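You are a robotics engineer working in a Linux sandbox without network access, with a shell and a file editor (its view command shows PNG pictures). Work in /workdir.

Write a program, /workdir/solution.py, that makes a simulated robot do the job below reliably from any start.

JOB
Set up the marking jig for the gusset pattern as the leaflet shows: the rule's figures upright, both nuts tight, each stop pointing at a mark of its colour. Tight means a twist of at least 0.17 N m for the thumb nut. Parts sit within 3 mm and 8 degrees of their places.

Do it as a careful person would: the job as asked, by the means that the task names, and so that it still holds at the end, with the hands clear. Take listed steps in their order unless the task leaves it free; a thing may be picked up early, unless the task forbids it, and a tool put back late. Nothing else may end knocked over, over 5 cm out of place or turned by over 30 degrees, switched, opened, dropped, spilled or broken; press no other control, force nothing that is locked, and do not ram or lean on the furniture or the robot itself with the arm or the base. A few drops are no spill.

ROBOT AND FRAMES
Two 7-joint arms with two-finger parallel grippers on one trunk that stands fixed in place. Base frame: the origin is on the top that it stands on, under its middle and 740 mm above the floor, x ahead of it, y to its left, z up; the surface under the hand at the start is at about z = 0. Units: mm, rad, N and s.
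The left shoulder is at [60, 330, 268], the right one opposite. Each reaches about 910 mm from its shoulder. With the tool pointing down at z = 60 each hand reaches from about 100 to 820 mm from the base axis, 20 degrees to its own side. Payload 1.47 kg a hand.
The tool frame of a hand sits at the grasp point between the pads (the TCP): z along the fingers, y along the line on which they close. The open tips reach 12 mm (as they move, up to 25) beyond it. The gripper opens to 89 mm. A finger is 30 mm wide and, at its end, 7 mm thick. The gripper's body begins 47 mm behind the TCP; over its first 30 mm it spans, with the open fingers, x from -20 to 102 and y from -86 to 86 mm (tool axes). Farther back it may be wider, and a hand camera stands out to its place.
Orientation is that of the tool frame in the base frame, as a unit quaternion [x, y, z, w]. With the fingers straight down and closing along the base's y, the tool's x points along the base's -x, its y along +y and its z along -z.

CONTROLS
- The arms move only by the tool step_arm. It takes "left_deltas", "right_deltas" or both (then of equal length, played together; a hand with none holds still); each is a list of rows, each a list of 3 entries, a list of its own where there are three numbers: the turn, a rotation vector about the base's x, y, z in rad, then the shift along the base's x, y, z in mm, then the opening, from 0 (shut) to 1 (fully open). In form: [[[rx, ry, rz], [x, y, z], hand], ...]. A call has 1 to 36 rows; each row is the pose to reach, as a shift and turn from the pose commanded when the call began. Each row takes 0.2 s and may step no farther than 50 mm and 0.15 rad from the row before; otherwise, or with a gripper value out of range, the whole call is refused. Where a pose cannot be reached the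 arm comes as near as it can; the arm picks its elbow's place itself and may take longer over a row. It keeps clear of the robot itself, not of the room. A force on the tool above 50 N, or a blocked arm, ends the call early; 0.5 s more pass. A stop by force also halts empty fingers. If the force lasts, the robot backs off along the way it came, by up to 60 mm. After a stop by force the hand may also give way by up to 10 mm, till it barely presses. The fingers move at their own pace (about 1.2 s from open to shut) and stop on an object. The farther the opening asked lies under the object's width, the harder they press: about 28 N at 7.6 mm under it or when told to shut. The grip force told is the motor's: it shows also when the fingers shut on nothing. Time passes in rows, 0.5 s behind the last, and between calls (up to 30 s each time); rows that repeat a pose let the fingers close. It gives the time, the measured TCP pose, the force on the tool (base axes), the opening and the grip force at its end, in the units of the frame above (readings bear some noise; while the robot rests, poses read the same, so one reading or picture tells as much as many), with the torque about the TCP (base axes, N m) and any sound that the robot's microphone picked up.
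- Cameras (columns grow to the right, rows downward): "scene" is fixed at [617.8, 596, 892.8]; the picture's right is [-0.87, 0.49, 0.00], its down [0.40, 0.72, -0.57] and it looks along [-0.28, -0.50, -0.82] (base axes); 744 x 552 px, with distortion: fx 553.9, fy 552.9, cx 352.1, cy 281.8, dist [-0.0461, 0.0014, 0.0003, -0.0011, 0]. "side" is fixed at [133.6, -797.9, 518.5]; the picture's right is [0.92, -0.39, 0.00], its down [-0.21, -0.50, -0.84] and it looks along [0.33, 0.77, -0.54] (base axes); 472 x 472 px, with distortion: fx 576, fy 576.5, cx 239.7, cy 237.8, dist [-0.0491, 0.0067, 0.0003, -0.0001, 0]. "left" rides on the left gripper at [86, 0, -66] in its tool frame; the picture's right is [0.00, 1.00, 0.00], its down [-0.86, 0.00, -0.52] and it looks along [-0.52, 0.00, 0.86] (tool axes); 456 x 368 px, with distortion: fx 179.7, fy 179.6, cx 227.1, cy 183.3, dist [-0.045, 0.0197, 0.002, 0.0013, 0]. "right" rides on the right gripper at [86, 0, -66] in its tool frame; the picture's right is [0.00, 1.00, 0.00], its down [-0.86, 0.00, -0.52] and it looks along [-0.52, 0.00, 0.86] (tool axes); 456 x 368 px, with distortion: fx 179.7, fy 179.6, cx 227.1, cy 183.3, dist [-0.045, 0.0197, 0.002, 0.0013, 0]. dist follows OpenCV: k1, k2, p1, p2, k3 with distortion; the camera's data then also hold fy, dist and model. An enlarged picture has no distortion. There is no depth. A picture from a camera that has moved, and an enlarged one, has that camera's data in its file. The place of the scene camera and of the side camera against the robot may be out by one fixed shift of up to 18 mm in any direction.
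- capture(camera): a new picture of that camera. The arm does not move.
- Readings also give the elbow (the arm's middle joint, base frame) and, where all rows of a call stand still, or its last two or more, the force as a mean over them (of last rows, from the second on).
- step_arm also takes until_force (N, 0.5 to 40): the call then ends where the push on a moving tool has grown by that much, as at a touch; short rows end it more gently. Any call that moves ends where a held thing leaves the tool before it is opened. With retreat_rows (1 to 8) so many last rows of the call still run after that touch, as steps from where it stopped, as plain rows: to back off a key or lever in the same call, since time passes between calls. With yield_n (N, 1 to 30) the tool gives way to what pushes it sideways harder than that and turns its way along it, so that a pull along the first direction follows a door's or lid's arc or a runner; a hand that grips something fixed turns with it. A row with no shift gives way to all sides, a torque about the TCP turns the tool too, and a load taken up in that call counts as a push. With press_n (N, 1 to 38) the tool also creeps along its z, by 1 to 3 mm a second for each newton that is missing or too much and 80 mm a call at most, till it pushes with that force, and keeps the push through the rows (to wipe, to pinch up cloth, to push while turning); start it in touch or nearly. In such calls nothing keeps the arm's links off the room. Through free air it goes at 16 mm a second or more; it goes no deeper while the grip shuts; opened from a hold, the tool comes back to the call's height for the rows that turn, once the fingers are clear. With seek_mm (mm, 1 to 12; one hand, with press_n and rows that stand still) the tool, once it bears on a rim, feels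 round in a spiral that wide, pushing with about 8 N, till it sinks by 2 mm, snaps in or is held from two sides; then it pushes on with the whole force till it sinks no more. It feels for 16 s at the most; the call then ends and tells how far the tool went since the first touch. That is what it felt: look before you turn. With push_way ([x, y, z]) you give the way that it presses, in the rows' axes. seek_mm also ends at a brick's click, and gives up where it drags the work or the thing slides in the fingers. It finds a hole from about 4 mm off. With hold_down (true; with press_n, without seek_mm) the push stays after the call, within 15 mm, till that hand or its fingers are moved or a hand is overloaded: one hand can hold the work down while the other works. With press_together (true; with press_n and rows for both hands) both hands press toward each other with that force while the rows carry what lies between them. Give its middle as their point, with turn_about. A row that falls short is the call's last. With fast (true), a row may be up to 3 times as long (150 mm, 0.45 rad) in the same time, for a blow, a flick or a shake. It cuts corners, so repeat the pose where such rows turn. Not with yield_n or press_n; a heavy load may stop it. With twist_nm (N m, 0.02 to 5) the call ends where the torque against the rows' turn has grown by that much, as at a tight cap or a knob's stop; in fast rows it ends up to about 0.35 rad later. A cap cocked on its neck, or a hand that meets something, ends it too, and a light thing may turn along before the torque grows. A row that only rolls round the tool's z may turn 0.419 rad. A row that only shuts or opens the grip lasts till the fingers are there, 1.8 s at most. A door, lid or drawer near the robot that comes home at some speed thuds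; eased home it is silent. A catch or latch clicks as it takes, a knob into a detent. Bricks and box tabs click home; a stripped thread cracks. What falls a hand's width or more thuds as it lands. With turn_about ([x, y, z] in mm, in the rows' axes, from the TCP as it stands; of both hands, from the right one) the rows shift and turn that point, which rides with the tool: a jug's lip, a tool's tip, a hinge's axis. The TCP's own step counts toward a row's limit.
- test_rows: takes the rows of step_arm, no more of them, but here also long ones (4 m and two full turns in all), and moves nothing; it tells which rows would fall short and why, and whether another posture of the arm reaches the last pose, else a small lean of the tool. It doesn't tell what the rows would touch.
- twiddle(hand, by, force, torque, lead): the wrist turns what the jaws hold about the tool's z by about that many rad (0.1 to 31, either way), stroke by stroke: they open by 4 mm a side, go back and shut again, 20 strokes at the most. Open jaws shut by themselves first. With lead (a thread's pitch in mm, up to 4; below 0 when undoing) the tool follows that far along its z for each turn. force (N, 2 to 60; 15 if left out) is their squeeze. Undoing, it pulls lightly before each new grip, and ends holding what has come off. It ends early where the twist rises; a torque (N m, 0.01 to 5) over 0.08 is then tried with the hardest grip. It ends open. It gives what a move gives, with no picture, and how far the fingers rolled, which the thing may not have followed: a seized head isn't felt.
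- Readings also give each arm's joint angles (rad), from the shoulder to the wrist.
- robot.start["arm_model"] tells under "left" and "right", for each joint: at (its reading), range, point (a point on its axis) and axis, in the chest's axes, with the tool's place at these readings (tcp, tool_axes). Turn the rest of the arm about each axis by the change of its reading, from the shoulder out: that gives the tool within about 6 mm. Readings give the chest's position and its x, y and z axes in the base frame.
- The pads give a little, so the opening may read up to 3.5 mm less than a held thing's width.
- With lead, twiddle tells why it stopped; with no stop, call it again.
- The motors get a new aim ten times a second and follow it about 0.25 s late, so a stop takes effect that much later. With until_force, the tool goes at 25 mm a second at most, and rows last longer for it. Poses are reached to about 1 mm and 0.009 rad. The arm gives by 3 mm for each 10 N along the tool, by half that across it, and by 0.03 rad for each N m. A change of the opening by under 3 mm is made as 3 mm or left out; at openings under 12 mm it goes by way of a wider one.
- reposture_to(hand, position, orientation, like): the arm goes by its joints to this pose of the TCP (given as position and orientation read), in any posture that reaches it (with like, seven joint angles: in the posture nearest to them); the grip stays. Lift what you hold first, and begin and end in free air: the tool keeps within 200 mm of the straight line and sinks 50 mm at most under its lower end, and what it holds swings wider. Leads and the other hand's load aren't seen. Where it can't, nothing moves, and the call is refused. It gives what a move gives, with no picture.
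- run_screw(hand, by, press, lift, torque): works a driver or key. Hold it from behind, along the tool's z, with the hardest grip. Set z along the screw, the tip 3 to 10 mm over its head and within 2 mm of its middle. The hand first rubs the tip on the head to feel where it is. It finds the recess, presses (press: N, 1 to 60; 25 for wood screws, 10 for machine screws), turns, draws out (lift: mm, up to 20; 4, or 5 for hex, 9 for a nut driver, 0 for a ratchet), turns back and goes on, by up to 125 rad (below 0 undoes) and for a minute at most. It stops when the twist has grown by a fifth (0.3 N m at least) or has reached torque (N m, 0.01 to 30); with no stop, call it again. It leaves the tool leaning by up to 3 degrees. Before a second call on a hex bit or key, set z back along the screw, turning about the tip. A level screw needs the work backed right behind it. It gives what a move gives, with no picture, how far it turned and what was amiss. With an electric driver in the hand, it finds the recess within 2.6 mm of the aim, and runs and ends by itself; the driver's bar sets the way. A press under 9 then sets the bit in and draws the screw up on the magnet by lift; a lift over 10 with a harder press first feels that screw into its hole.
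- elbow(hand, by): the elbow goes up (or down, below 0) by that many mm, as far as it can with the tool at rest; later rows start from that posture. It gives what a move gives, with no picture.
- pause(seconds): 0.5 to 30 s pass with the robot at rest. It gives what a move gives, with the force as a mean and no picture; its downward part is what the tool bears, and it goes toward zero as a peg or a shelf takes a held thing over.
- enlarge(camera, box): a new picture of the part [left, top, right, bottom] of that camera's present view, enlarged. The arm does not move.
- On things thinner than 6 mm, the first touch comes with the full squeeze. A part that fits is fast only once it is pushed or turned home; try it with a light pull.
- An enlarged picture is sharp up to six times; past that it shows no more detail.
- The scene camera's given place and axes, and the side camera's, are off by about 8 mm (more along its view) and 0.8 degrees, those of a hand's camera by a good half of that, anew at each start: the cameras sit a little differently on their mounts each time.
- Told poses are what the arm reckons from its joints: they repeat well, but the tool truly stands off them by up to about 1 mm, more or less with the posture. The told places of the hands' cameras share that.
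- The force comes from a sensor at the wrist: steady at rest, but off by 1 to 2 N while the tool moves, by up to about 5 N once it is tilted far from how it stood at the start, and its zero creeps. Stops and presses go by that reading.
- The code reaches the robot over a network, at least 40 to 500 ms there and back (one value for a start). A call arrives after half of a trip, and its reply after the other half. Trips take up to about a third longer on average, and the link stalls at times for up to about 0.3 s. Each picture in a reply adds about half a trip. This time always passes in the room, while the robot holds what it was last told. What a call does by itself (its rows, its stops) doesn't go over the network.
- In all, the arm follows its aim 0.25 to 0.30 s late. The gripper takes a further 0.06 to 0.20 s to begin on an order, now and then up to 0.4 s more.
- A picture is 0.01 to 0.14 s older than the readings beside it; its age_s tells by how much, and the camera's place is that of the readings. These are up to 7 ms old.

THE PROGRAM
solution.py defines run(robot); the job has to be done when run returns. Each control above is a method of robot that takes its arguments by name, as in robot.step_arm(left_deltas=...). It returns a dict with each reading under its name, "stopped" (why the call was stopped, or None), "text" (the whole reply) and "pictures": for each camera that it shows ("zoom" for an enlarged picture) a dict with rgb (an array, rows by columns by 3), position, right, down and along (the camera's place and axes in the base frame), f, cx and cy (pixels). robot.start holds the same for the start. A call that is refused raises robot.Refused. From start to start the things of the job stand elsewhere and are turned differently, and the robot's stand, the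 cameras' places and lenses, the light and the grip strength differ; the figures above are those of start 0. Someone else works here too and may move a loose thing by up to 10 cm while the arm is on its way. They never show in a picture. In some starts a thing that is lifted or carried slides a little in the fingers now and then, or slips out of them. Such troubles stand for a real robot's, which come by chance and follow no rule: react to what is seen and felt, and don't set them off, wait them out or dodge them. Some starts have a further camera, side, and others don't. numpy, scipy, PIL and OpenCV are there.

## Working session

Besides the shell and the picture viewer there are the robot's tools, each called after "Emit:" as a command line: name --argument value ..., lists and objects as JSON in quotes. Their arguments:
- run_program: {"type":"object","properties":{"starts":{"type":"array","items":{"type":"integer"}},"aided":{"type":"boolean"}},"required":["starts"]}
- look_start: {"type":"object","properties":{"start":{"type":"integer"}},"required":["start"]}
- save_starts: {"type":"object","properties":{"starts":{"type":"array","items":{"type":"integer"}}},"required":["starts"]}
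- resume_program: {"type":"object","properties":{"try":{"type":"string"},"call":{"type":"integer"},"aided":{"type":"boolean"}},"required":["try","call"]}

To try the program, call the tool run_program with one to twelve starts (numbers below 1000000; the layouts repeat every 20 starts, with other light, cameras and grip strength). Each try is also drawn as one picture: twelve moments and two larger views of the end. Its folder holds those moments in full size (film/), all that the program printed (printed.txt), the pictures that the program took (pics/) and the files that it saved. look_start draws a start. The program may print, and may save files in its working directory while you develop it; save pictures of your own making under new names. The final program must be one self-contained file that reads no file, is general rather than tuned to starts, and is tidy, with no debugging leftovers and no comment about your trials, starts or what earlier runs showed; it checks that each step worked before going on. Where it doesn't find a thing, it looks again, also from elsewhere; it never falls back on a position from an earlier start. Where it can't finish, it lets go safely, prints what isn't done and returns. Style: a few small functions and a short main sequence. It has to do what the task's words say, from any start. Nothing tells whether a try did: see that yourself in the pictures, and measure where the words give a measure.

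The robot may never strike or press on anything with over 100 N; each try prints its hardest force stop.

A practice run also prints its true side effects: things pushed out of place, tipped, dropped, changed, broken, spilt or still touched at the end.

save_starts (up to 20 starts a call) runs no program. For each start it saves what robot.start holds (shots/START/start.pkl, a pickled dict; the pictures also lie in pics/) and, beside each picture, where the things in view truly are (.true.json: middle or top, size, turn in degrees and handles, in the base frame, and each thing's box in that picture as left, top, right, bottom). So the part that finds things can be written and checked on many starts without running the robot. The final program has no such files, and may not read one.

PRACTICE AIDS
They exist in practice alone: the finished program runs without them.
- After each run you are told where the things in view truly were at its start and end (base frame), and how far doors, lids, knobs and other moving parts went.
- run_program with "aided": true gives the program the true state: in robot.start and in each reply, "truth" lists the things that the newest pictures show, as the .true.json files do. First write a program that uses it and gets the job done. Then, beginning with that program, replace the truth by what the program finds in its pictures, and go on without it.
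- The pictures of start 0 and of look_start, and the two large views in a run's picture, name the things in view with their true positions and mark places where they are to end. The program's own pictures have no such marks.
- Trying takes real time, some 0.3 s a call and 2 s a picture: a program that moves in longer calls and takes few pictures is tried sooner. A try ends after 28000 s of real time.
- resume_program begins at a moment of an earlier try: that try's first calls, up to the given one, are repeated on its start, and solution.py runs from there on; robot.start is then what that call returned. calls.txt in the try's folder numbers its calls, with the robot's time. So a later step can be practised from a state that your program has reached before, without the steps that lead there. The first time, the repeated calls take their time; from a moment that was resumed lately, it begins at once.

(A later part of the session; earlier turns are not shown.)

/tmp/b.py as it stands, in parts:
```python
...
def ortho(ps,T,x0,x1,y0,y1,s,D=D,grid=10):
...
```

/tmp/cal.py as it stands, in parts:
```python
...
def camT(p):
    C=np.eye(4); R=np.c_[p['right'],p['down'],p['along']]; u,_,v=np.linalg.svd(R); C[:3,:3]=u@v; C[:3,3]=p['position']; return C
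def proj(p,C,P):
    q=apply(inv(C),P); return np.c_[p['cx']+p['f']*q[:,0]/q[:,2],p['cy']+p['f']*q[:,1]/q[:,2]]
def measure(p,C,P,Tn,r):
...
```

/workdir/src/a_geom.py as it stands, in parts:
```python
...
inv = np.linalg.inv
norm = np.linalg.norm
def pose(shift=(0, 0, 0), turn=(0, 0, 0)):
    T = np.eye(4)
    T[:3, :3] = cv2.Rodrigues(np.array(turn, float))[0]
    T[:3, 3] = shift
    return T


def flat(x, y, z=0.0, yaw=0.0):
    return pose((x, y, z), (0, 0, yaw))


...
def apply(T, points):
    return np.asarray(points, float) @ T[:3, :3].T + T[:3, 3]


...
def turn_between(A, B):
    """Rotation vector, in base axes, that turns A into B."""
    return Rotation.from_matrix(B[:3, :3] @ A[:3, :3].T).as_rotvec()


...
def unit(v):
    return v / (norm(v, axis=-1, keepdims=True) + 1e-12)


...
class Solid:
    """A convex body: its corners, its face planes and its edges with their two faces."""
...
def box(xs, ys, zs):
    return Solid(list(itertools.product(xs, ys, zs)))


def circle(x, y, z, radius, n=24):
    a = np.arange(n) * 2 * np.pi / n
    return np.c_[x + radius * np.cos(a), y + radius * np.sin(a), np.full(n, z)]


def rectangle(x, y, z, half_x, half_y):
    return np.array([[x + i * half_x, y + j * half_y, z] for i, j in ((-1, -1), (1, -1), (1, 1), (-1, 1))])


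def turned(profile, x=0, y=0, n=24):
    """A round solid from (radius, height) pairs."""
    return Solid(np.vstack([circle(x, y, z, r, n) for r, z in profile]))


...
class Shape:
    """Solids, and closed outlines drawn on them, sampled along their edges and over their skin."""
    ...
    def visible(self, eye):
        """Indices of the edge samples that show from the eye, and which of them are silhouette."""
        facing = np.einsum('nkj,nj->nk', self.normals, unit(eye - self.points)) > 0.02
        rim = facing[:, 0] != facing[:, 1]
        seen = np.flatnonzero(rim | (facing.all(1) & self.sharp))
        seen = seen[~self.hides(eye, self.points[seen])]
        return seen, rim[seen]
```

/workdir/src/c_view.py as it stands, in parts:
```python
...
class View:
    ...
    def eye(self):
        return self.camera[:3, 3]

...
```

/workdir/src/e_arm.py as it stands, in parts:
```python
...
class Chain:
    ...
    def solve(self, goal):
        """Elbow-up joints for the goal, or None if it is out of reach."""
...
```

View /tmp/m.png

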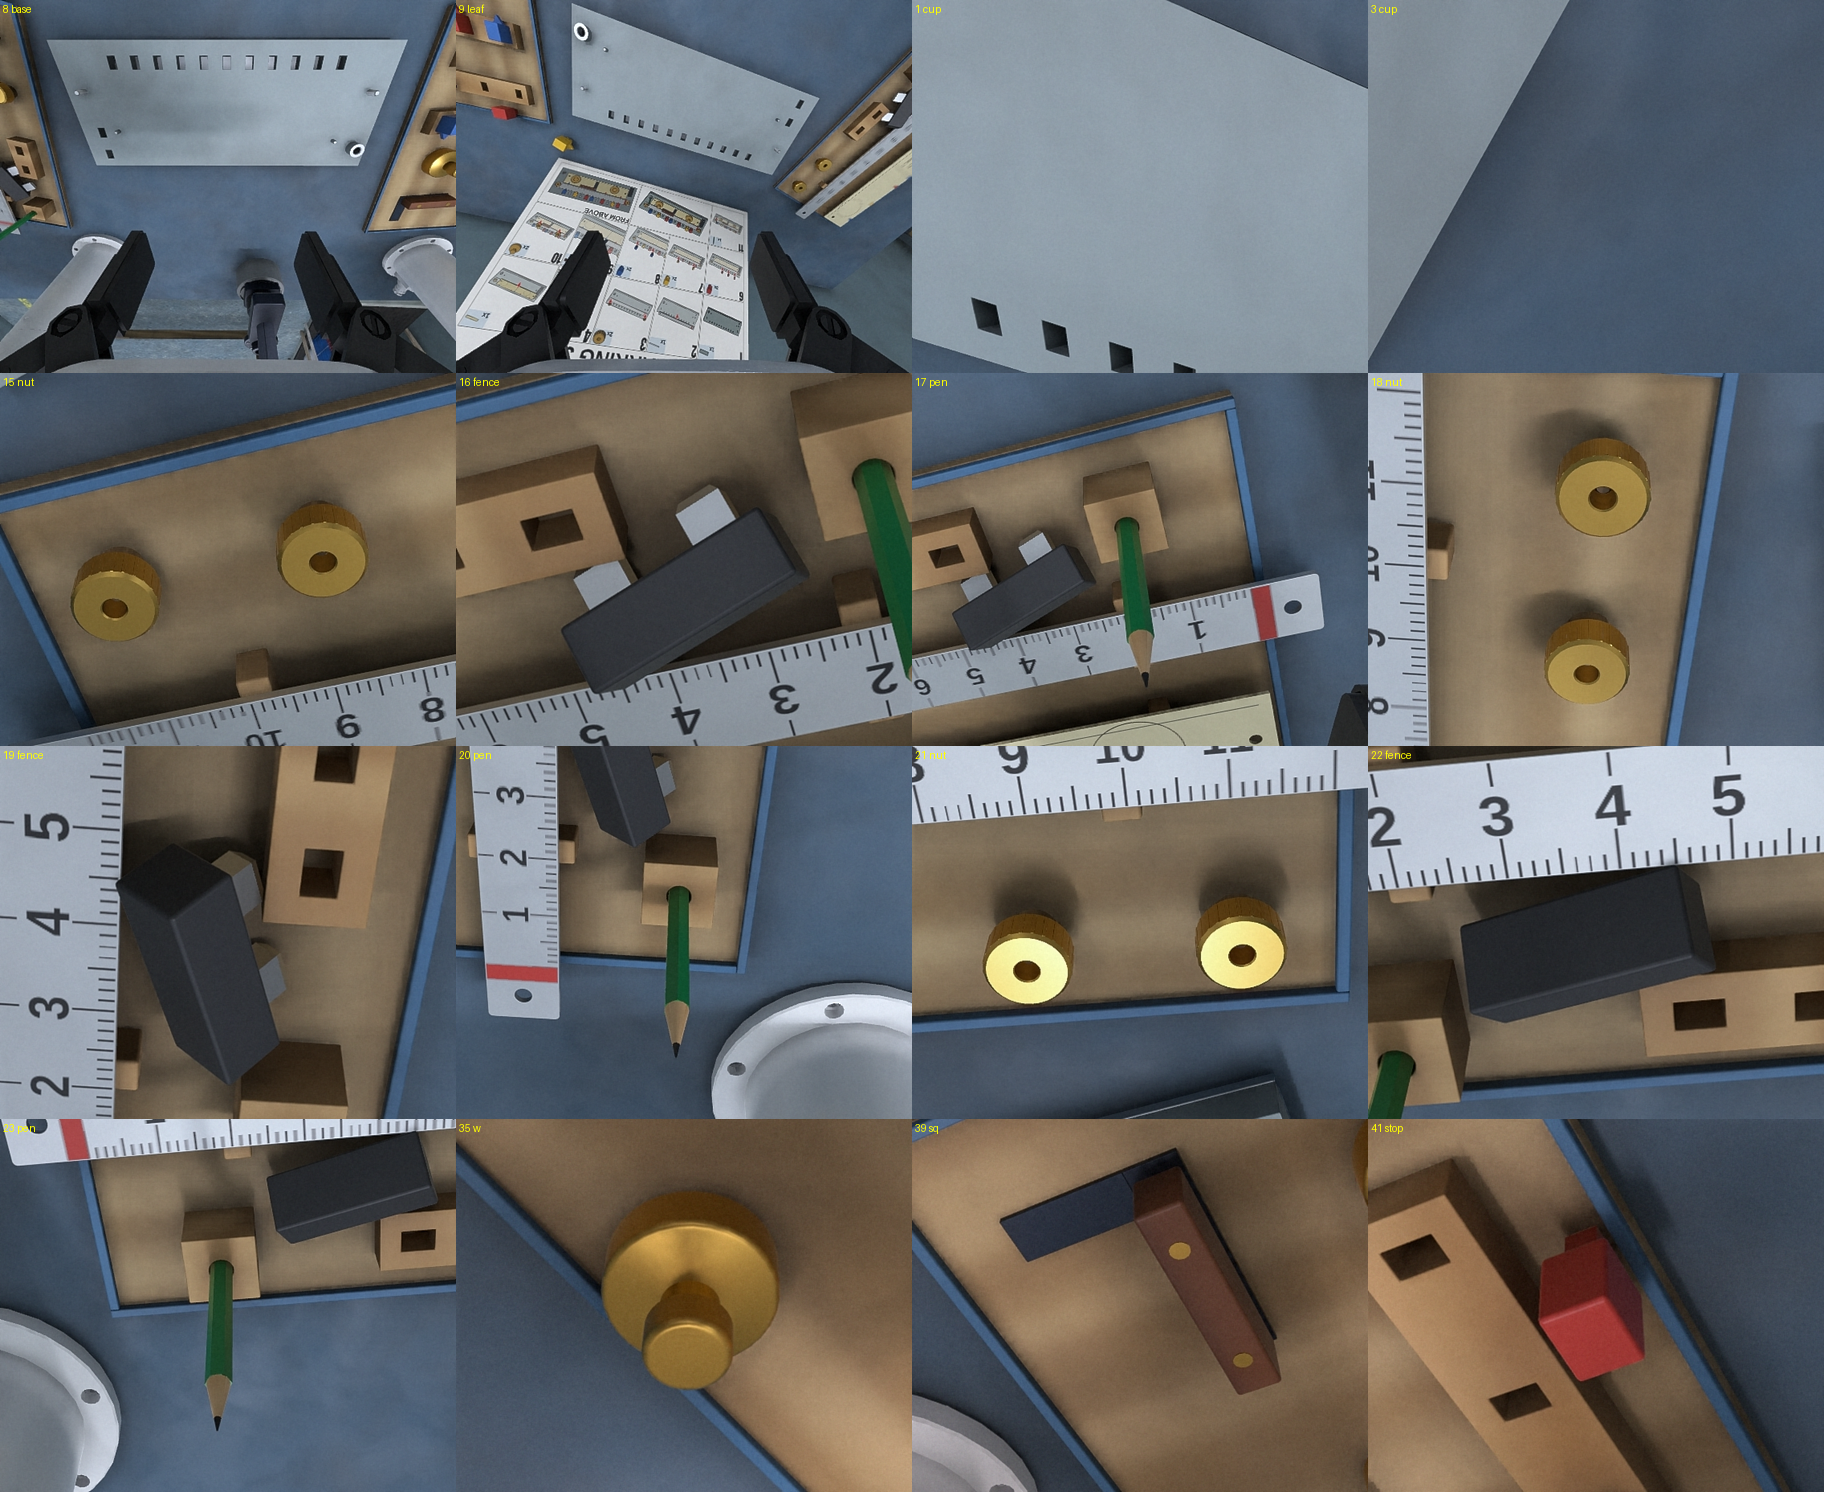

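```bash
cd /workdir
cat > /tmp/a.py <<'EOF'
import pickle, numpy as np, cv2
ims=[]
for i in range(20):
    s=pickle.load(open(f'shots/{i}/start.pkl','rb'))
    for h in ('left','right'):
        im=s['pictures'][h]['rgb']; ims.append(cv2.resize(im,(240,194),interpolation=cv2.INTER_AREA))
    print(i,[np.median(s['pictures'][h]['rgb'][352:366,150:300].reshape(-1,3),0) for h in('left','right')])
cv2.imwrite('/tmp/m.png',np.vstack([np.hstack(ims[k:k+8]) for k in range(0,40,8)])[...,::-1])
EOF
python3 /tmp/a.py
```

```text
0 [array([135., 139., 150.]), array([116., 117., 123.])]
1 [array([182., 180., 166.]), array([156., 158., 155.])]
2 [array([173., 175., 184.]), array([134., 142., 153.])]
3 [array([101., 106., 115.]), array([109., 111., 123.])]
4 [array([139., 137., 137.]), array([176., 176., 183.])]
5 [array([162., 157., 161.]), array([142. , 143. , 144.5])]
6 [array([148., 158., 167.]), array([201., 206., 212.])]
7 [array([135. , 136.5, 134. ]), array([112., 117., 121.])]
8 [array([137., 144., 154.]), array([119., 125., 132.])]
9 [array([146., 150., 157.]), array([140., 143., 151.])]
10 [array([166., 178., 195.]), array([163., 168., 184.])]
11 [array([165., 166., 162.]), array([124., 130., 132.])]
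12 [array([137., 151., 168.]), array([139., 144., 158.])]
13 [array([131., 140., 146.]), array([134., 138., 140.])]
14 [array([160., 168., 186.]), array([118., 140., 154.])]
15 [array([113., 121., 131.]), array([145., 143., 148.])]
16 [array([153., 157., 169.]), array([127., 125., 130.])]
17 [array([154., 158., 156.]), array([147., 152., 154.])]
18 [array([108., 116., 128.]), array([120. , 128. , 143.5])]
19 [array([151., 159., 172.]), array([143., 149., 161.])]
```

View /tmp/m.png

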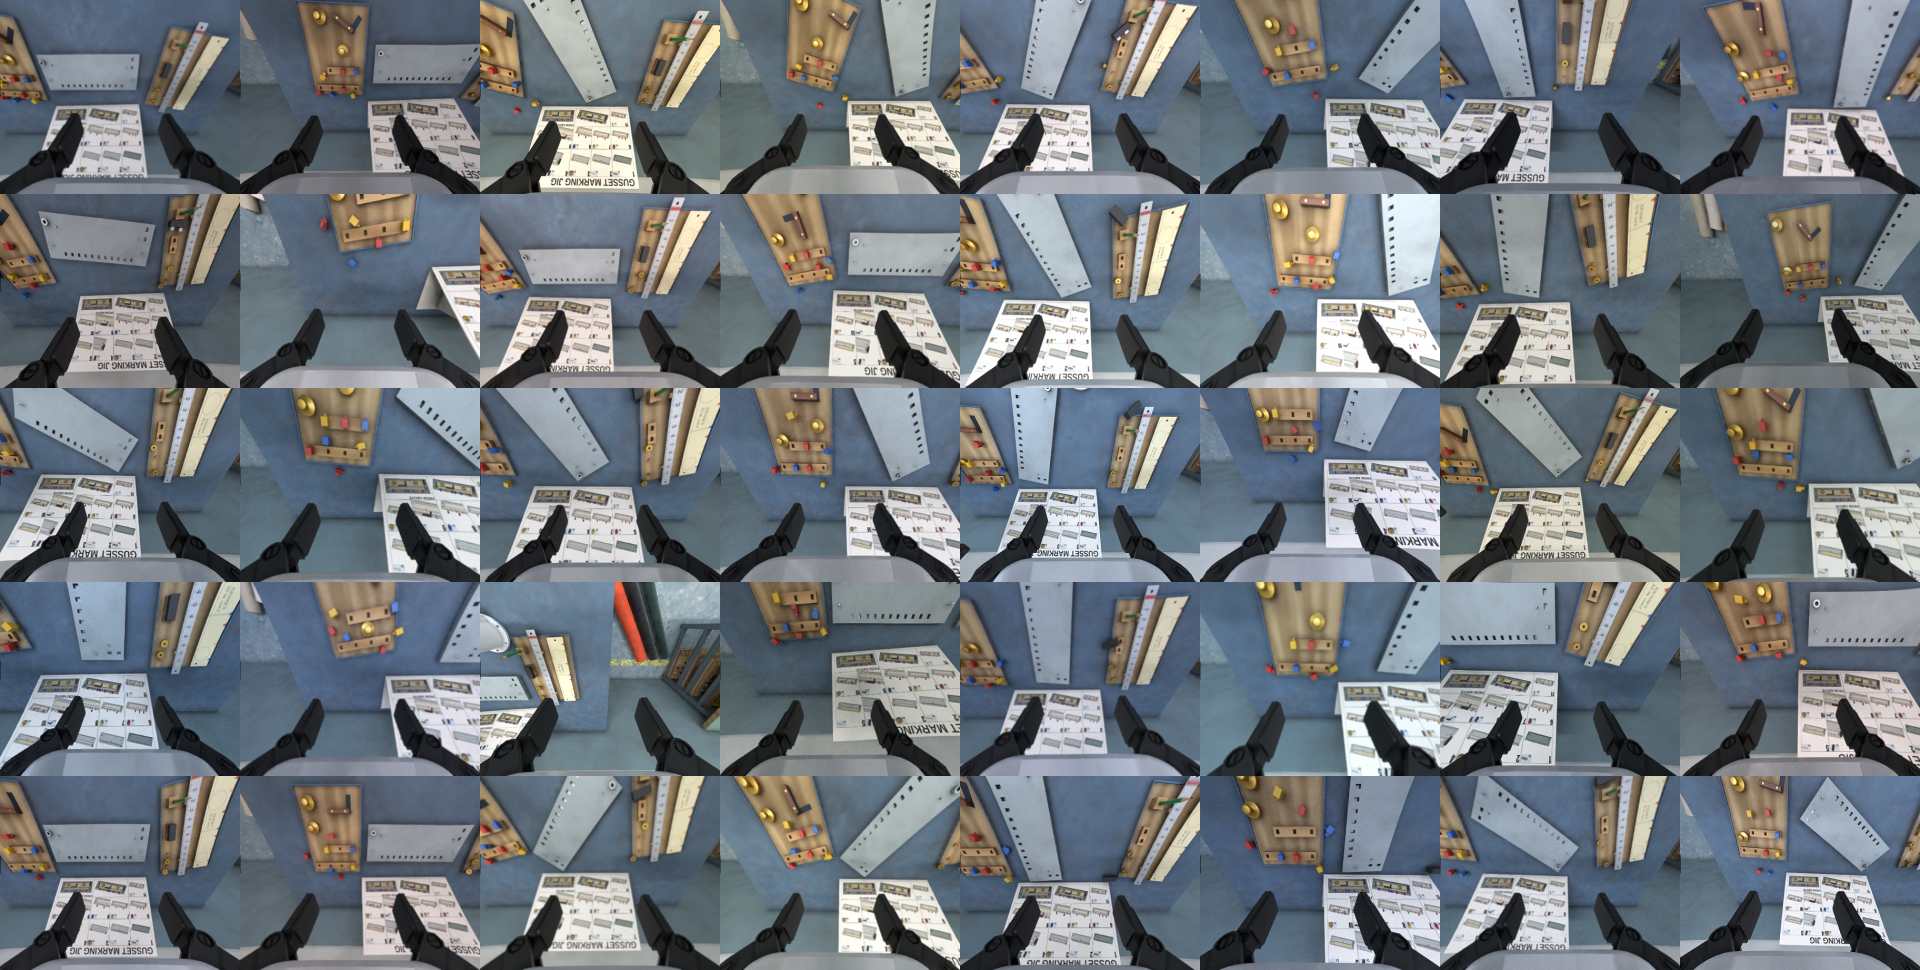

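```bash
cd /workdir; cat > /tmp/meas.py <<'EOF'
import sys; sys.path.insert(0,'/workdir/src'); sys.path.insert(0,'/tmp')
from cal import *
def load(run):
    L=pickle.load(open(f'/workdir/runs/{run}/log.pkl','rb'))
    for p in L:
        if 'mount' in p: p['C']=p['tool']@p['mount']
        else: p['C']=camT(p)
    return L
def jigshape():
    loops=[rectangle(25.4*k,52,20,4.3,6.3) for k in range(-5,6)]+[rectangle(-165,y,20,4.4,6.4) for y in(-25,-55)]
    return Shape([box((-190,190),(-72,72),(0,20))],loops,3)
def fit(make,g,keys,items,Ds,freeD=(),reaches=(12,9,6,4,3,3),lock=True,verbose=True):
    """items: list of [pose, [views]]"""
    for r in reaches:
        sh=make(g); M=[]
        for k,(T,vs) in enumerate(items):
            for p in vs:
                C=inv(T)@p['C']@Ds[p['hand']]; idx,_=sh.visible(C[:3,3])
                q,n,ok=measure(p,C,sh.points[idx],sh.tangents[idx],r); M.append((k,p,idx[ok],q[ok],n[ok]))
        ks=keys if r<=6 else []
        dP=[]
        for key in ks:
            g2=dict(g); g2[key]+=0.01; s2=make(g2)
            from scipy.spatial import cKDTree
            j=cKDTree(np.c_[s2.points,abs(s2.tangents)]).query(np.c_[sh.points,abs(sh.tangents)])[1]
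            d=(s2.points[j]-sh.points)/0.01; d[norm(d,axis=1)>3]=0; dP.append(d)
        n0=len(ks); n1=n0+6*len(items)
        def unpack(y):
            Ts=[T@pose(y[n0+6*k:n0+6*k+3],y[n0+6*k+3:n0+6*k+6]*.01) for k,(T,_) in enumerate(items)]
            D2=dict(Ds)
            for j,h in enumerate(freeD): D2[h]=Ds[h]@pose(y[n1+6*j:n1+6*j+3],y[n1+6*j+3:n1+6*j+6]*.005)
            return Ts,D2
        def res(y):
            Ts,D2=unpack(y); P=sh.points+sum(a*d for a,d in zip(y,dP))
            out=[((proj(p,inv(Ts[k])@p['C']@D2[p['hand']],P[i])-q)*n).sum(1)/p['f']*200 for k,p,i,q,n in M]
            w=np.r_[np.full(n0,.05),np.tile([.01,.01,30,30,30,.01] if lock else [.02]*6,len(items)),np.full(6*len(freeD),.02)]
            return np.concatenate(out+[y*w])
        s=least_squares(res,np.zeros(n1+6*len(freeD)),loss='cauchy',f_scale=r*0.05,max_nfev=15)
        Ts,D2=unpack(s.x); Ds.update(D2)
        for it,T in zip(items,Ts): it[0]=T
        for key,a in zip(ks,s.x): g[key]+=a
    if verbose: print('res %.3f'%np.median(abs(s.fun)),{k:round(float(g[k]),2) for k in keys},[(T[:3,3].round(1).tolist(),Rotation.from_matrix(T[:3,:3]).as_euler('ZYX',degrees=True).round(1).tolist()) for T,_ in items])
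    ims=[]
    sh=make(g)
    for T,vs in items:
        for p in vs:
            C=inv(T)@p['C']@Ds[p['hand']]; idx,_=sh.visible(C[:3,3]); im=p['rgb'].copy()
            for u in proj(p,C,sh.points[idx]).clip(-9,999): cv2.circle(im,tuple(np.round(u).astype(int).tolist()),1,(0,255,255),-1)
            ims.append(im[:368,:456])
    return ims
def sheet(ims,cols=4):
    ims=list(ims)+[np.zeros_like(ims[0])]*(-len(ims)%cols)
    cv2.imwrite('/tmp/m.png',np.vstack([np.hstack(ims[k:k+cols]) for k in range(0,len(ims),cols)])[...,::-1])
if __name__=='__main__':
    L=load('006_start15'); Ds={'left':np.eye(4),'right':np.eye(4)}; ims=[]
    for h in Ds:
        vs=[p for p in L if p['tag']=='jig' and p['hand']==h]
        it=[[flat(350,70,0,-np.pi/2),vs]]
        ims+=fit(lambda g:jigshape(),{},[],it,Ds,[h],(22,18,14,10,8,6,4,3,3))
        print(h,Ds[h][:3,3].round(2),turn_between(np.eye(4),Ds[h]).round(4))
    pickle.dump(Ds,open('/tmp/D15.pkl','wb')); sheet(ims)
EOF
python3 /tmp/meas.py
```

```text
res 0.119 {} [([350.1, 70.2, 0.0], [-89.7, -0.0, 0.0])]
left [ 2.25 -2.82 -0.36] [ 0.0064  0.0003 -0.0058]
res 0.086 {} [([350.2, 70.2, -0.0], [-90.1, -0.0, 0.0])]
right [-1.61 -2.04 -4.31] [-0.0062  0.0025  0.0081]
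```

```bash
cd /workdir; cat > /tmp/m2.py <<'EOF'
from meas import *
L=load('006_start15'); Ds=pickle.load(open('/tmp/D15.pkl','rb'))
L0=load('005_start0'); x=pickle.load(open('/tmp/cal_left0.pkl','rb')); D0={'left':pose(x[:3],x[3:6]),'right':np.eye(4)}
R=np.radians
def peg(g,y=0): return Solid(np.vstack([rectangle(0,y,0,g['px'],g['py']),rectangle(0,y,-g['pc'],g['px'],g['py']),rectangle(0,y,-12,g['px']-g['ch'],g['py']-g['ch'])]))
def stop(g):
    return Shape([box((-g['hx'],g['hx']),(-g['hy'],g['hy']),(0,g['h'])),peg(g),Solid([(x,y,z) for x,y in((-g['w'],-10),(g['w'],-10),(0,-g['t'])) for z in(g['z0'],g['z1'])])],(),1.5)
g=dict(hx=8,hy=10,h=20,px=4,py=6,pc=9,ch=1.5,w=5,t=19,z0=4,z1=9)
def stoppose(x,y,z,yaw): return flat(x,y,z,R(yaw))@pose((0,4.5,-4))
ims=[]
# calibrate right camera of start 0 on the standing stop and rack views
it=[[stoppose(519,-257,23,-72),[L0[i] for i in(40,45,50)]]]
def tri(vs,uvs):
    A=0;b=0
    for p,uv in zip(vs,uvs):
        d=unit(p['C'][:3,:3]@[(uv[0]-p['cx'])/p['f'],(uv[1]-p['cy'])/p['f'],1]); Pm=np.eye(3)-np.outer(d,d); A=A+Pm; b=b+Pm@p['C'][:3,3]
    return np.linalg.solve(A,b)
# by hand: top centre of standing stop / knob of the weight / lying stop's face centre
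pts={(519.,-257.,39.):[(40,(207,240)),(45,(233,200)),(50,(220,287))],(347.,-285.,43.):[(38,(200,220)),(43,(204,226)),(48,(204,263))]}
def res(y):
    D=pose(y[:3],y[3:6]*.005); out=[]
    for j,(P,obs) in enumerate(pts.items()):
        Q=np.array(P)+[y[6+2*j],y[7+2*j],0]
        for i,uv in obs: out+=list((proj(L0[i],L0[i]['C']@D,Q[None])[0]-uv)/3)
    return np.r_[out,y[:6]*.2,y[6:]*[.1,.1,1,1]]
s=least_squares(res,np.zeros(10)); print(s.x.round(1),abs(s.fun).max()); D0['right']=pose(s.x[:3],s.x[3:6]*.005)
lying=flat(441,-369,15,R(145))
best=None
it.append([pose((441,-369,15))@pose(turn=(0,0,R(155)))@pose(turn=(0,R(90),0))@pose(turn=(0,0,0))@pose((0,4.5,-4)),[L0[i] for i in(39,44,49)]])
for sg in(1,-1):
  for yaw in (-35,145,55,-125):
    T=pose((441,-369,15))@pose(turn=(0,0,R(yaw)))@pose(turn=(0,sg*R(90),0))@pose((0,4.5,-4))
    print(sg,yaw,proj(L0[39],L0[39]['C']@D0['right'],apply(T,[(0,0,-12),(0,-19,6.5)])).round().tolist())
EOF
cd /tmp; python3 m2.py
```

```text
[ 3.7 -0.3 -4.1 -2.3 -0.4  5.5  4.3  1.7 -0.   0. ] 2.2351207583418122
1 -35 [[271.0, 124.0], [119.0, 153.0]]
1 145 [[129.0, 248.0], [274.0, 221.0]]
1 55 [[133.0, 113.0], [166.0, 262.0]]
1 -125 [[258.0, 257.0], [232.0, 107.0]]
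-1 -35 [[171.0, 275.0], [134.0, 128.0]]
-1 145 [[227.0, 93.0], [258.0, 244.0]]
-1 55 [[287.0, 216.0], [143.0, 248.0]]
-1 -125 [[106.0, 158.0], [256.0, 124.0]]
```

```bash
cd /tmp; python3 - <<'EOF'
s=open('/tmp/m2.py').read()
s=s[:s.index("lying=flat")]
s+='''
it=[[stoppose(523,-255.5,23,-72),[L0[i] for i in(40,45,50)]],[pose((441,-369,15))@pose(turn=(0,0,R(145)))@pose(turn=(0,-R(90),0))@pose((0,4.5,-4)),[L0[i] for i in(39,44,49)]]]
fit(stop,g,[],it,D0,[],(30,22,16,12,9,7),lock=False)
ims+=fit(stop,g,list(g),it,D0,['right'],(9,7,6,5,4,4),lock=False)
it=[[stoppose(448,-226,23,5),[L[i] for i in(36,41,46)]],[stoppose(296,-303,23,172),[L[i] for i in(37,42,47)]]]
ims+=fit(stop,g,[],it,Ds,[],(20,14,9,7,5,4),lock=False)
pickle.dump(D0,open('/tmp/D0.pkl','wb'))
sheet(ims)
'''
open('/tmp/m2b.py','w').write(s)
EOF
python3 m2b.py
```

```text
[ 3.7 -0.3 -4.1 -2.3 -0.4  5.5  4.3  1.7 -0.   0. ] 2.2351207583418122
res 0.266 {} [([523.7, -255.9, 20.9], [-73.4, -0.7, 0.2]), ([435.3, -370.5, 15.5], [-173.8, -86.8, -35.3])]
res 0.107 {'hx': 7.73, 'hy': 9.83, 'h': 19.54, 'px': 4.11, 'py': 6.0, 'pc': 9.8, 'ch': 1.37, 'w': 5.6, 't': 18.74, 'z0': 4.46, 'z1': 8.83} [([522.9, -256.0, 24.2], [-72.5, 0.0, -1.6]), ([434.1, -371.0, 19.4], [-44.5, -88.9, -163.8])]
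res 0.105 {} [([448.0, -221.2, 20.0], [5.0, -0.7, -0.2]), ([295.1, -307.8, 19.8], [171.9, -0.2, 0.2])]
```

View /tmp/m.png

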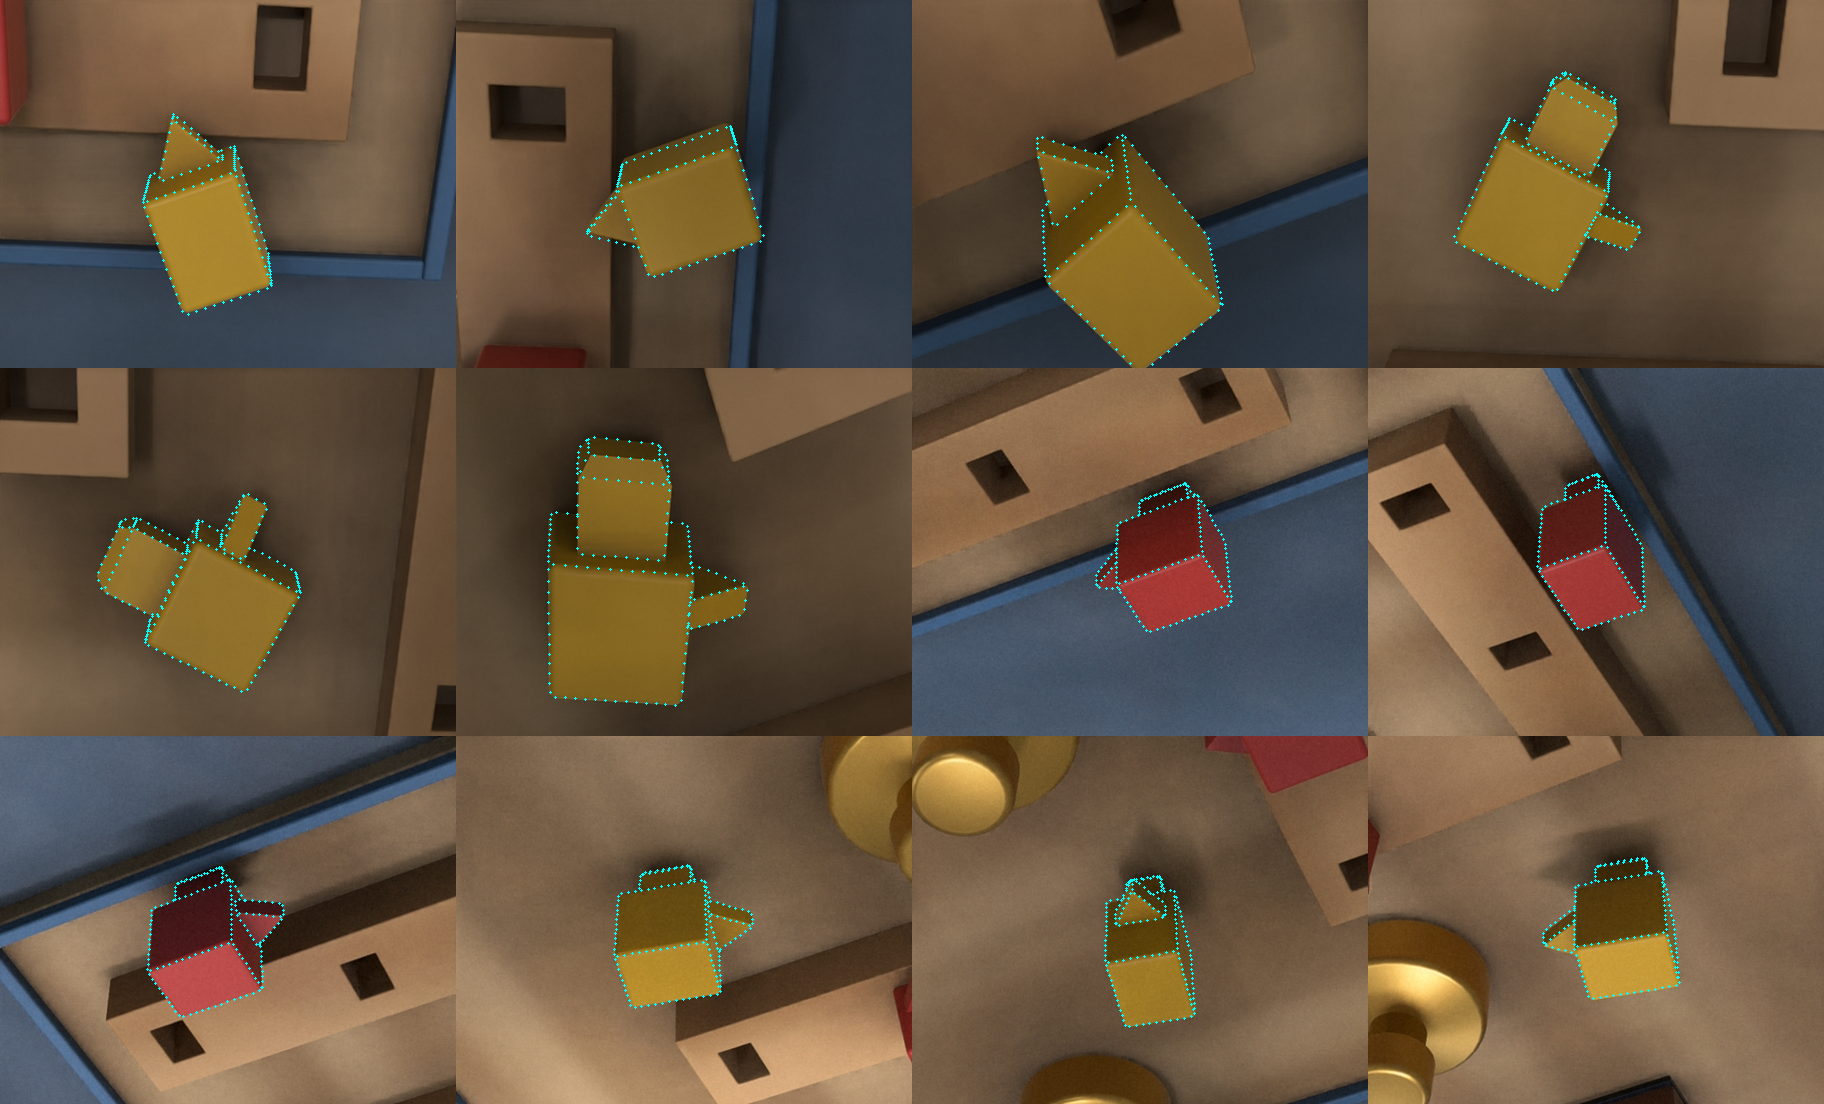

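```bash
cd /tmp; cat > m3.py <<'EOF'
from meas import *
L=load('006_start15'); Ds=pickle.load(open('/tmp/D15.pkl','rb'))
L0=load('005_start0'); D0=pickle.load(open('/tmp/D0.pkl','rb'))
R=np.radians; ims=[]
def nut(g): return Shape([turned([(g['r'],g['z0']),(g['r'],13.9)]),turned([(7,0),(7,g['z0'])])],[circle(0,0,14,g['h'])],1.5)
g=dict(r=12,z0=5,h=3.3); a=R(-14)
it=[[flat(373,341,13),[L[i] for i in(15,18,21)]],[flat(373+60*np.cos(a),341+60*np.sin(a),13),[L[i] for i in(15,18,21)]]]
ims+=fit(nut,g,list(g),it,Ds,[],(12,9,6,5,4,4))[:3]
def weight(g): return Shape([turned([(g['r'],0),(g['r'],g['z0']),(g['r2'],g['z1'])]),turned([(g['rn'],g['z1']),(g['rn'],g['z2'])]),turned([(g['rk'],g['z2']),(g['rk'],g['z3'])])],(),1.5)
g=dict(r=21,z0=13,r2=6,z1=17,rn=6,z2=25,rk=9.5,z3=35.7)
it=[[flat(255,-375,7),[L[i] for i in(35,40,45)]]]
ims+=fit(weight,g,['r','z0','z2','rk','z3','rn'],it,Ds,[],(12,9,6,6,5,4,4))
def square(g): return Shape([box((g['x0'],g['x1']),(g['y0'],g['y1']),(g['t'],g['h'])),box((g['a0'],g['a1']),(g['b0'],g['b1']),(0,g['t'])),box((g['a0'],g['c1']),(g['c0'],g['b0']),(0,g['t']))],(),2)
g=dict(x0=-37,x1=37,y0=13,y1=26,t=2,h=19,a0=-38,a1=38,b0=12,b1=27,c1=-24,c0=-27)
it=[[flat(193,-261,7,R(-85+90)),[L[i] for i in(39,44)]]]
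for yaw in (-85,5,95,185):
    print(yaw,proj(L[39],L[39]['C']@Ds['right'],apply(flat(193,-261,7,R(yaw)),[(-38,27,0),(38,27,0),(-38,-27,0),(38,-27,0)])).round().tolist())
it=[[flat(193,-261,7,R(-85+90+180)),[L[i] for i in(39,44)]]]
ims+=fit(square,g,[],it,Ds,[],(1,))
def fence(g): return Shape([box((-g['hx'],g['hx']),(-g['hy'],g['hy']),(0,g['h']))]+[Solid(np.vstack([rectangle(0,y,0,4,6),rectangle(0,y,-9.8,4,6),rectangle(0,y,-12,2.5,4.5)])) for y in(-15,15)],(),2)
g=dict(hx=11,hy=28,h=18)
it=[[flat(253,393,21,R(84-0))@pose(turn=(0,R(51),0))@pose((0,0,-3)),[L[i] for i in(16,19,22)]]]
for yaw in (84,174):
  for t in (51,-51):
    print(yaw,t,proj(L[16],L[16]['C']@Ds['left'],apply(flat(253,393,21,R(yaw))@pose(turn=(0,R(t),0))@pose((0,0,-3)),[(0,15,-12),(0,-15,-12)])).round().tolist())
ims+=fit(fence,g,list(g),it,Ds,[],(30,20,12,9,6,5,4,4),lock=False)
def pen(g): return Shape([turned([(g['r'],22),(g['r'],g['z']),(.3,108)],n=12),box((-g['w'],g['w']),(-g['w'],g['w']),(0,g['h']))],[circle(0,0,g['h'],g['hr'])],2)
g=dict(r=3.8,z=92,w=14,h=22,hr=4.5)
it=[[flat(198,385,7,R(-14)),[L[i] for i in(17,20,23)]]]
ims+=fit(pen,g,['r','w','h','hr'],it,Ds,[],(12,9,6,6,5,4,4))
def cup(g): return Shape([box((-190,190),(-72,72),(0,20)),turned([(g['r'],20),(g['r'],g['h'])],g['x'],g['y'])],[circle(g['x'],g['y'],g['h'],g['r2'])],1)
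x=pickle.load(open('/tmp/cal_left0.pkl','rb'))
g=dict(r=9,h=32,x=170,y=-45,r2=5.5)
it=[[flat(x[6],x[7],0,x[8]),[L0[i] for i in(6,12,13,20)]]]
ims+=fit(cup,g,list(g),it,D0,[],(6,6,6,6,5,4,4))[:2]
sheet(ims)
EOF
python3 m3.py
```

```text
res 0.173 {'r': 11.96, 'z0': 4.36, 'h': 3.51} [([372.4, 340.7, 12.2], [-0.4, -0.0, -0.0]), ([428.8, 326.5, 12.3], [8.2, 0.0, -0.0])]
res 0.125 {'r': 20.58, 'z0': 13.88, 'z2': 25.8, 'rk': 9.8, 'z3': 35.15, 'rn': 6.99} [([254.7, -374.6, 7.5], [1.6, -0.0, 0.0])]
-85 [[261.0, 27.0], [362.0, 215.0], [86.0, 98.0], [205.0, 268.0]]
5 [[72.0, 139.0], [315.0, 43.0], [159.0, 257.0], [383.0, 179.0]]
95 [[205.0, 268.0], [86.0, 98.0], [362.0, 215.0], [261.0, 27.0]]
185 [[383.0, 179.0], [159.0, 257.0], [315.0, 43.0], [72.0, 139.0]]
res 0.034 {} [([193.0, -261.0, 7.0], [-175.0, 0.0, 0.0])]
84 51 [[253.0, 127.0], [141.0, 169.0]]
84 -51 [[289.0, 199.0], [181.0, 238.0]]
174 51 [[148.0, 153.0], [198.0, 243.0]]
174 -51 [[235.0, 121.0], [282.0, 214.0]]
res 0.136 {'hx': 10.52, 'hy': 27.72, 'h': 17.78} [([253.0, 391.0, 19.5], [84.9, 48.8, -10.6])]
res 0.161 {'r': 3.89, 'w': 13.53, 'h': 23.63, 'hr': 4.69} [([198.2, 384.9, 7.0], [-15.2, 0.0, 0.0])]
res 0.110 {'r': 8.98, 'h': 33.76, 'x': 171.03, 'y': -44.86, 'r2': 4.58} [([399.9, 21.4, -0.0], [-90.0, 0.0, 0.0])]
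```

View /tmp/m.png

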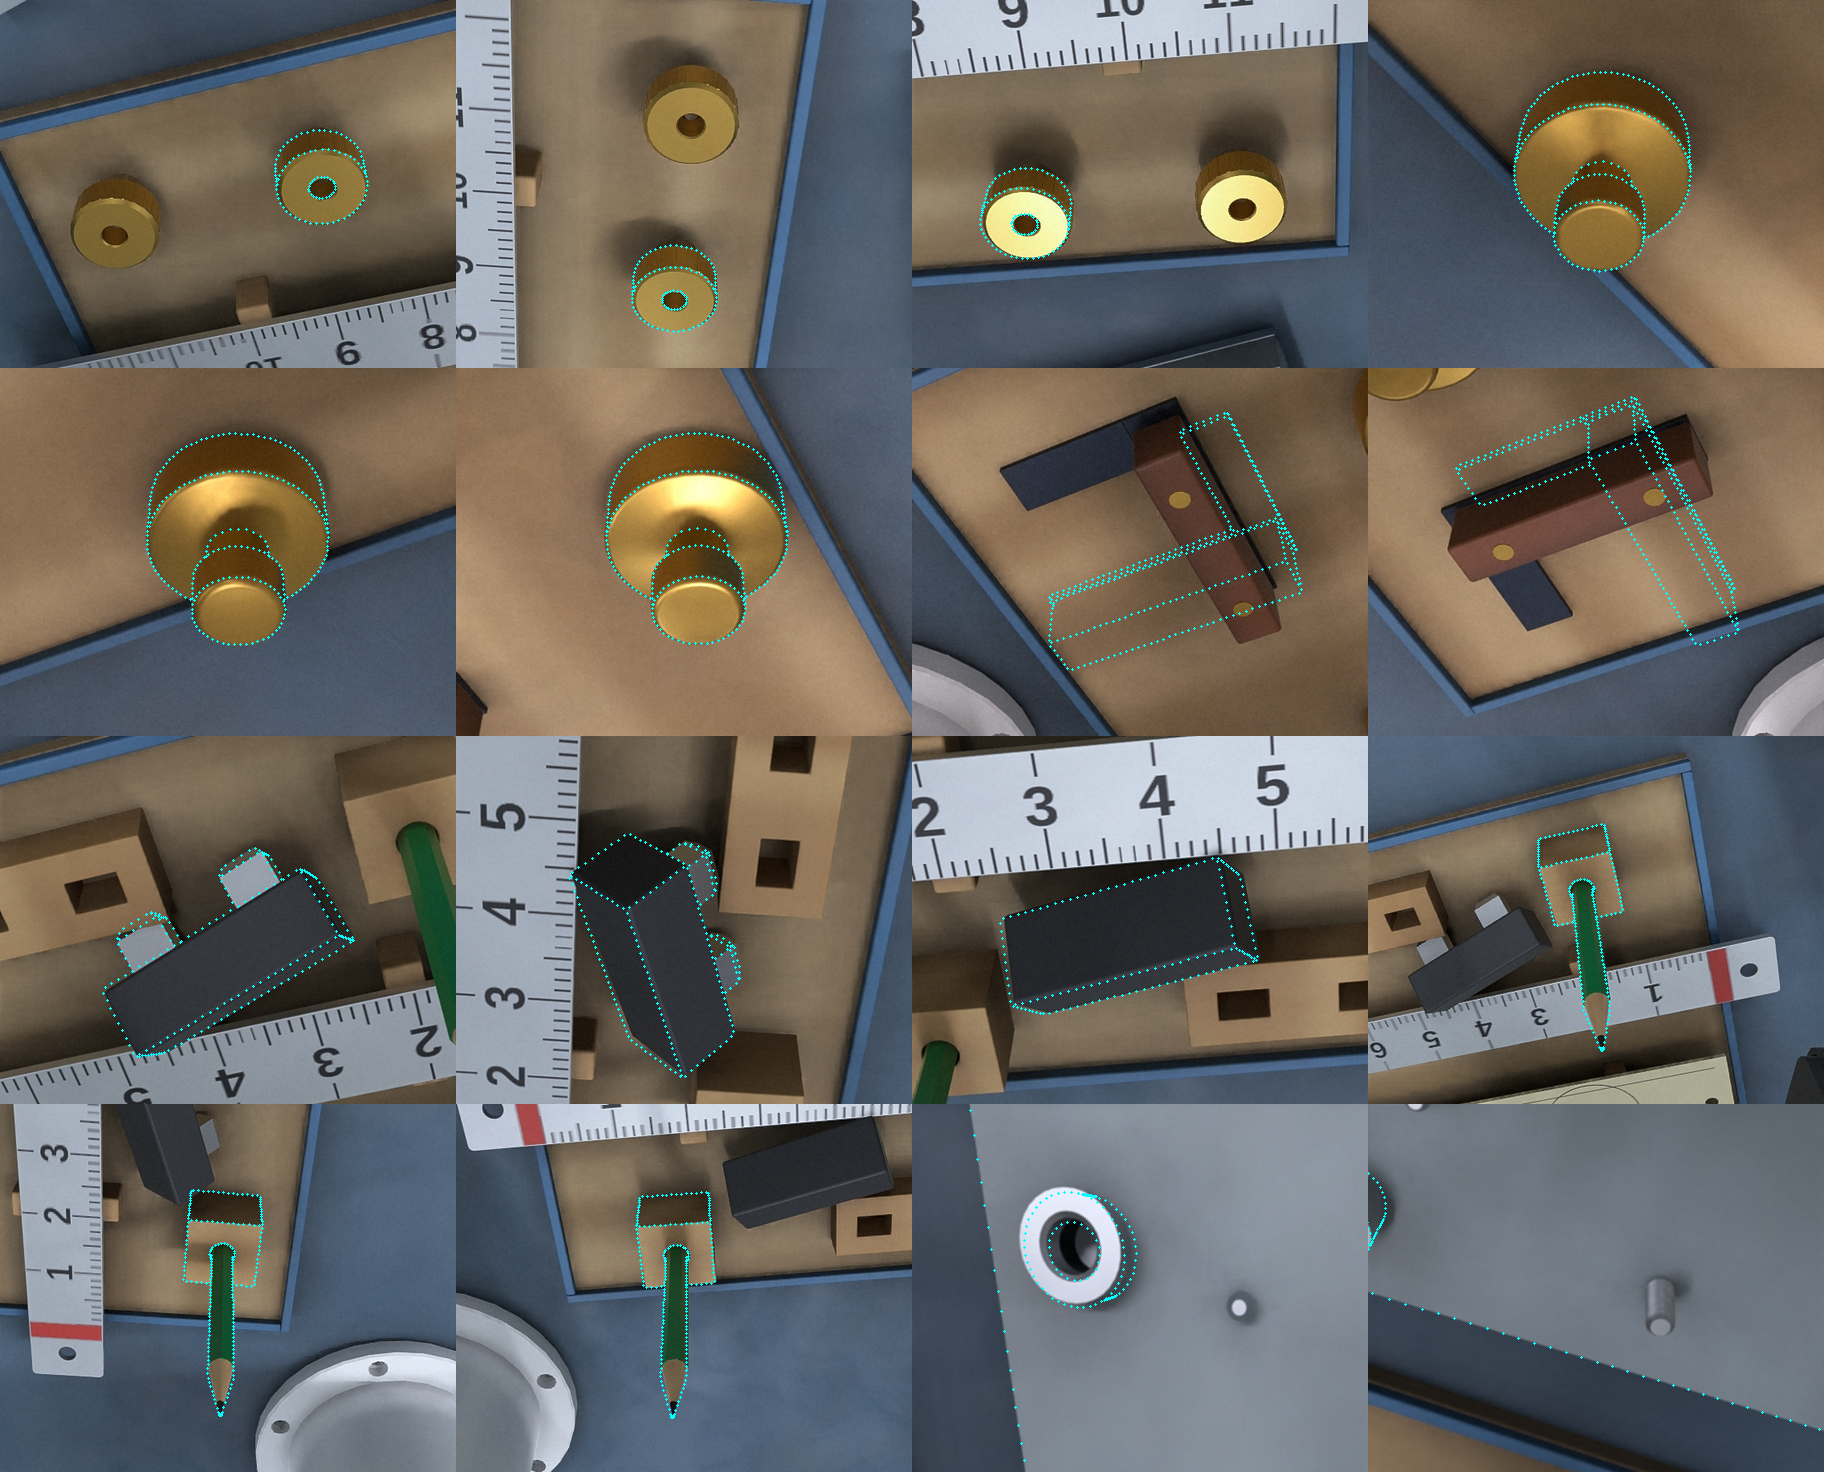

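```bash
cd /tmp; cat > m4.py <<'EOF'
from meas import *
from b import ortho
L=load('006_start15'); Ds=pickle.load(open('/tmp/D15.pkl','rb'))
L0=load('005_start0'); D0=pickle.load(open('/tmp/D0.pkl','rb'))
R=np.radians; ims=[]
def square(g): return Shape([box((g['x0'],g['x1']),(g['y0'],g['y1']),(g['t'],g['h'])),box((g['a0'],g['a1']),(g['b0'],27),(0,g['t'])),box((g['a0'],g['c1']),(g['c0'],g['b0']),(0,g['t']))],(),2)
g=dict(x0=-37,x1=37,y0=13,y1=26,t=2,h=19,a0=-38,a1=38,b0=12,c1=-24,c0=-27)
it=[[flat(193,-261,7,R(-85)),[L[i] for i in(39,44)]]]
ims+=fit(square,g,[k for k in g if k not in('a0',)],it,Ds,[],(12,9,6,6,5,4,3))
def cup(g): return Shape([box((-190,190),(-72,72),(0,20))],[circle(g['x'],g['y'],g['h'],g['r2']),circle(g['x'],g['y'],g['h'],g['r'])],1)
x=pickle.load(open('/tmp/cal_left0.pkl','rb'))
g=dict(r=9,h=34,x=172,y=-45,r2=5.5)
it=[[flat(x[6],x[7],0,x[8]),[L0[i] for i in(6,13,20)]]]
ims+=fit(cup,g,list(g),it,D0,[],(6,6,5,4,3,3))[:2]
import cal, b
b.camT=lambda p:p['C']
T=flat(336,-290,11,R(-85+90))
top=np.hstack(ims)
o1=ortho(L[49:53],T,-180,180,-110,110,2.53,Ds['right'])[:, :912]
o2=ortho(L[49:53],T@pose((0,0,10)),-180,180,-110,110,2.53,Ds['right'])[:, :912]
mid=np.hstack([o1,o2]); mid=cv2.copyMakeBorder(mid,0,0,0,top.shape[1]-mid.shape[1],0)
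# leaflet
ov=[]
for i in(9,33):
    p=L[i]; im=cv2.resize(p['rgb'],None,fx=2,fy=2)[:736]; ov.append(im)
cv2.imwrite('/tmp/m.png',np.vstack([top,mid,np.hstack(ov)])[...,::-1])
EOF
python3 m4.py
```

```text
res 0.062 {'x0': -36.86, 'x1': 37.95, 'y0': 12.32, 'y1': 25.47, 't': 1.46, 'h': 18.37, 'a1': 37.93, 'b0': 10.64, 'c1': -22.1, 'c0': -26.94} [([193.8, -260.7, 8.2], [-84.9, -0.0, 0.0])]
res 0.072 {'r': 9.14, 'h': 31.52, 'x': 172.38, 'y': -45.2, 'r2': 5.54} [([400.3, 21.3, 0.0], [-90.1, -0.0, -0.0])]
```

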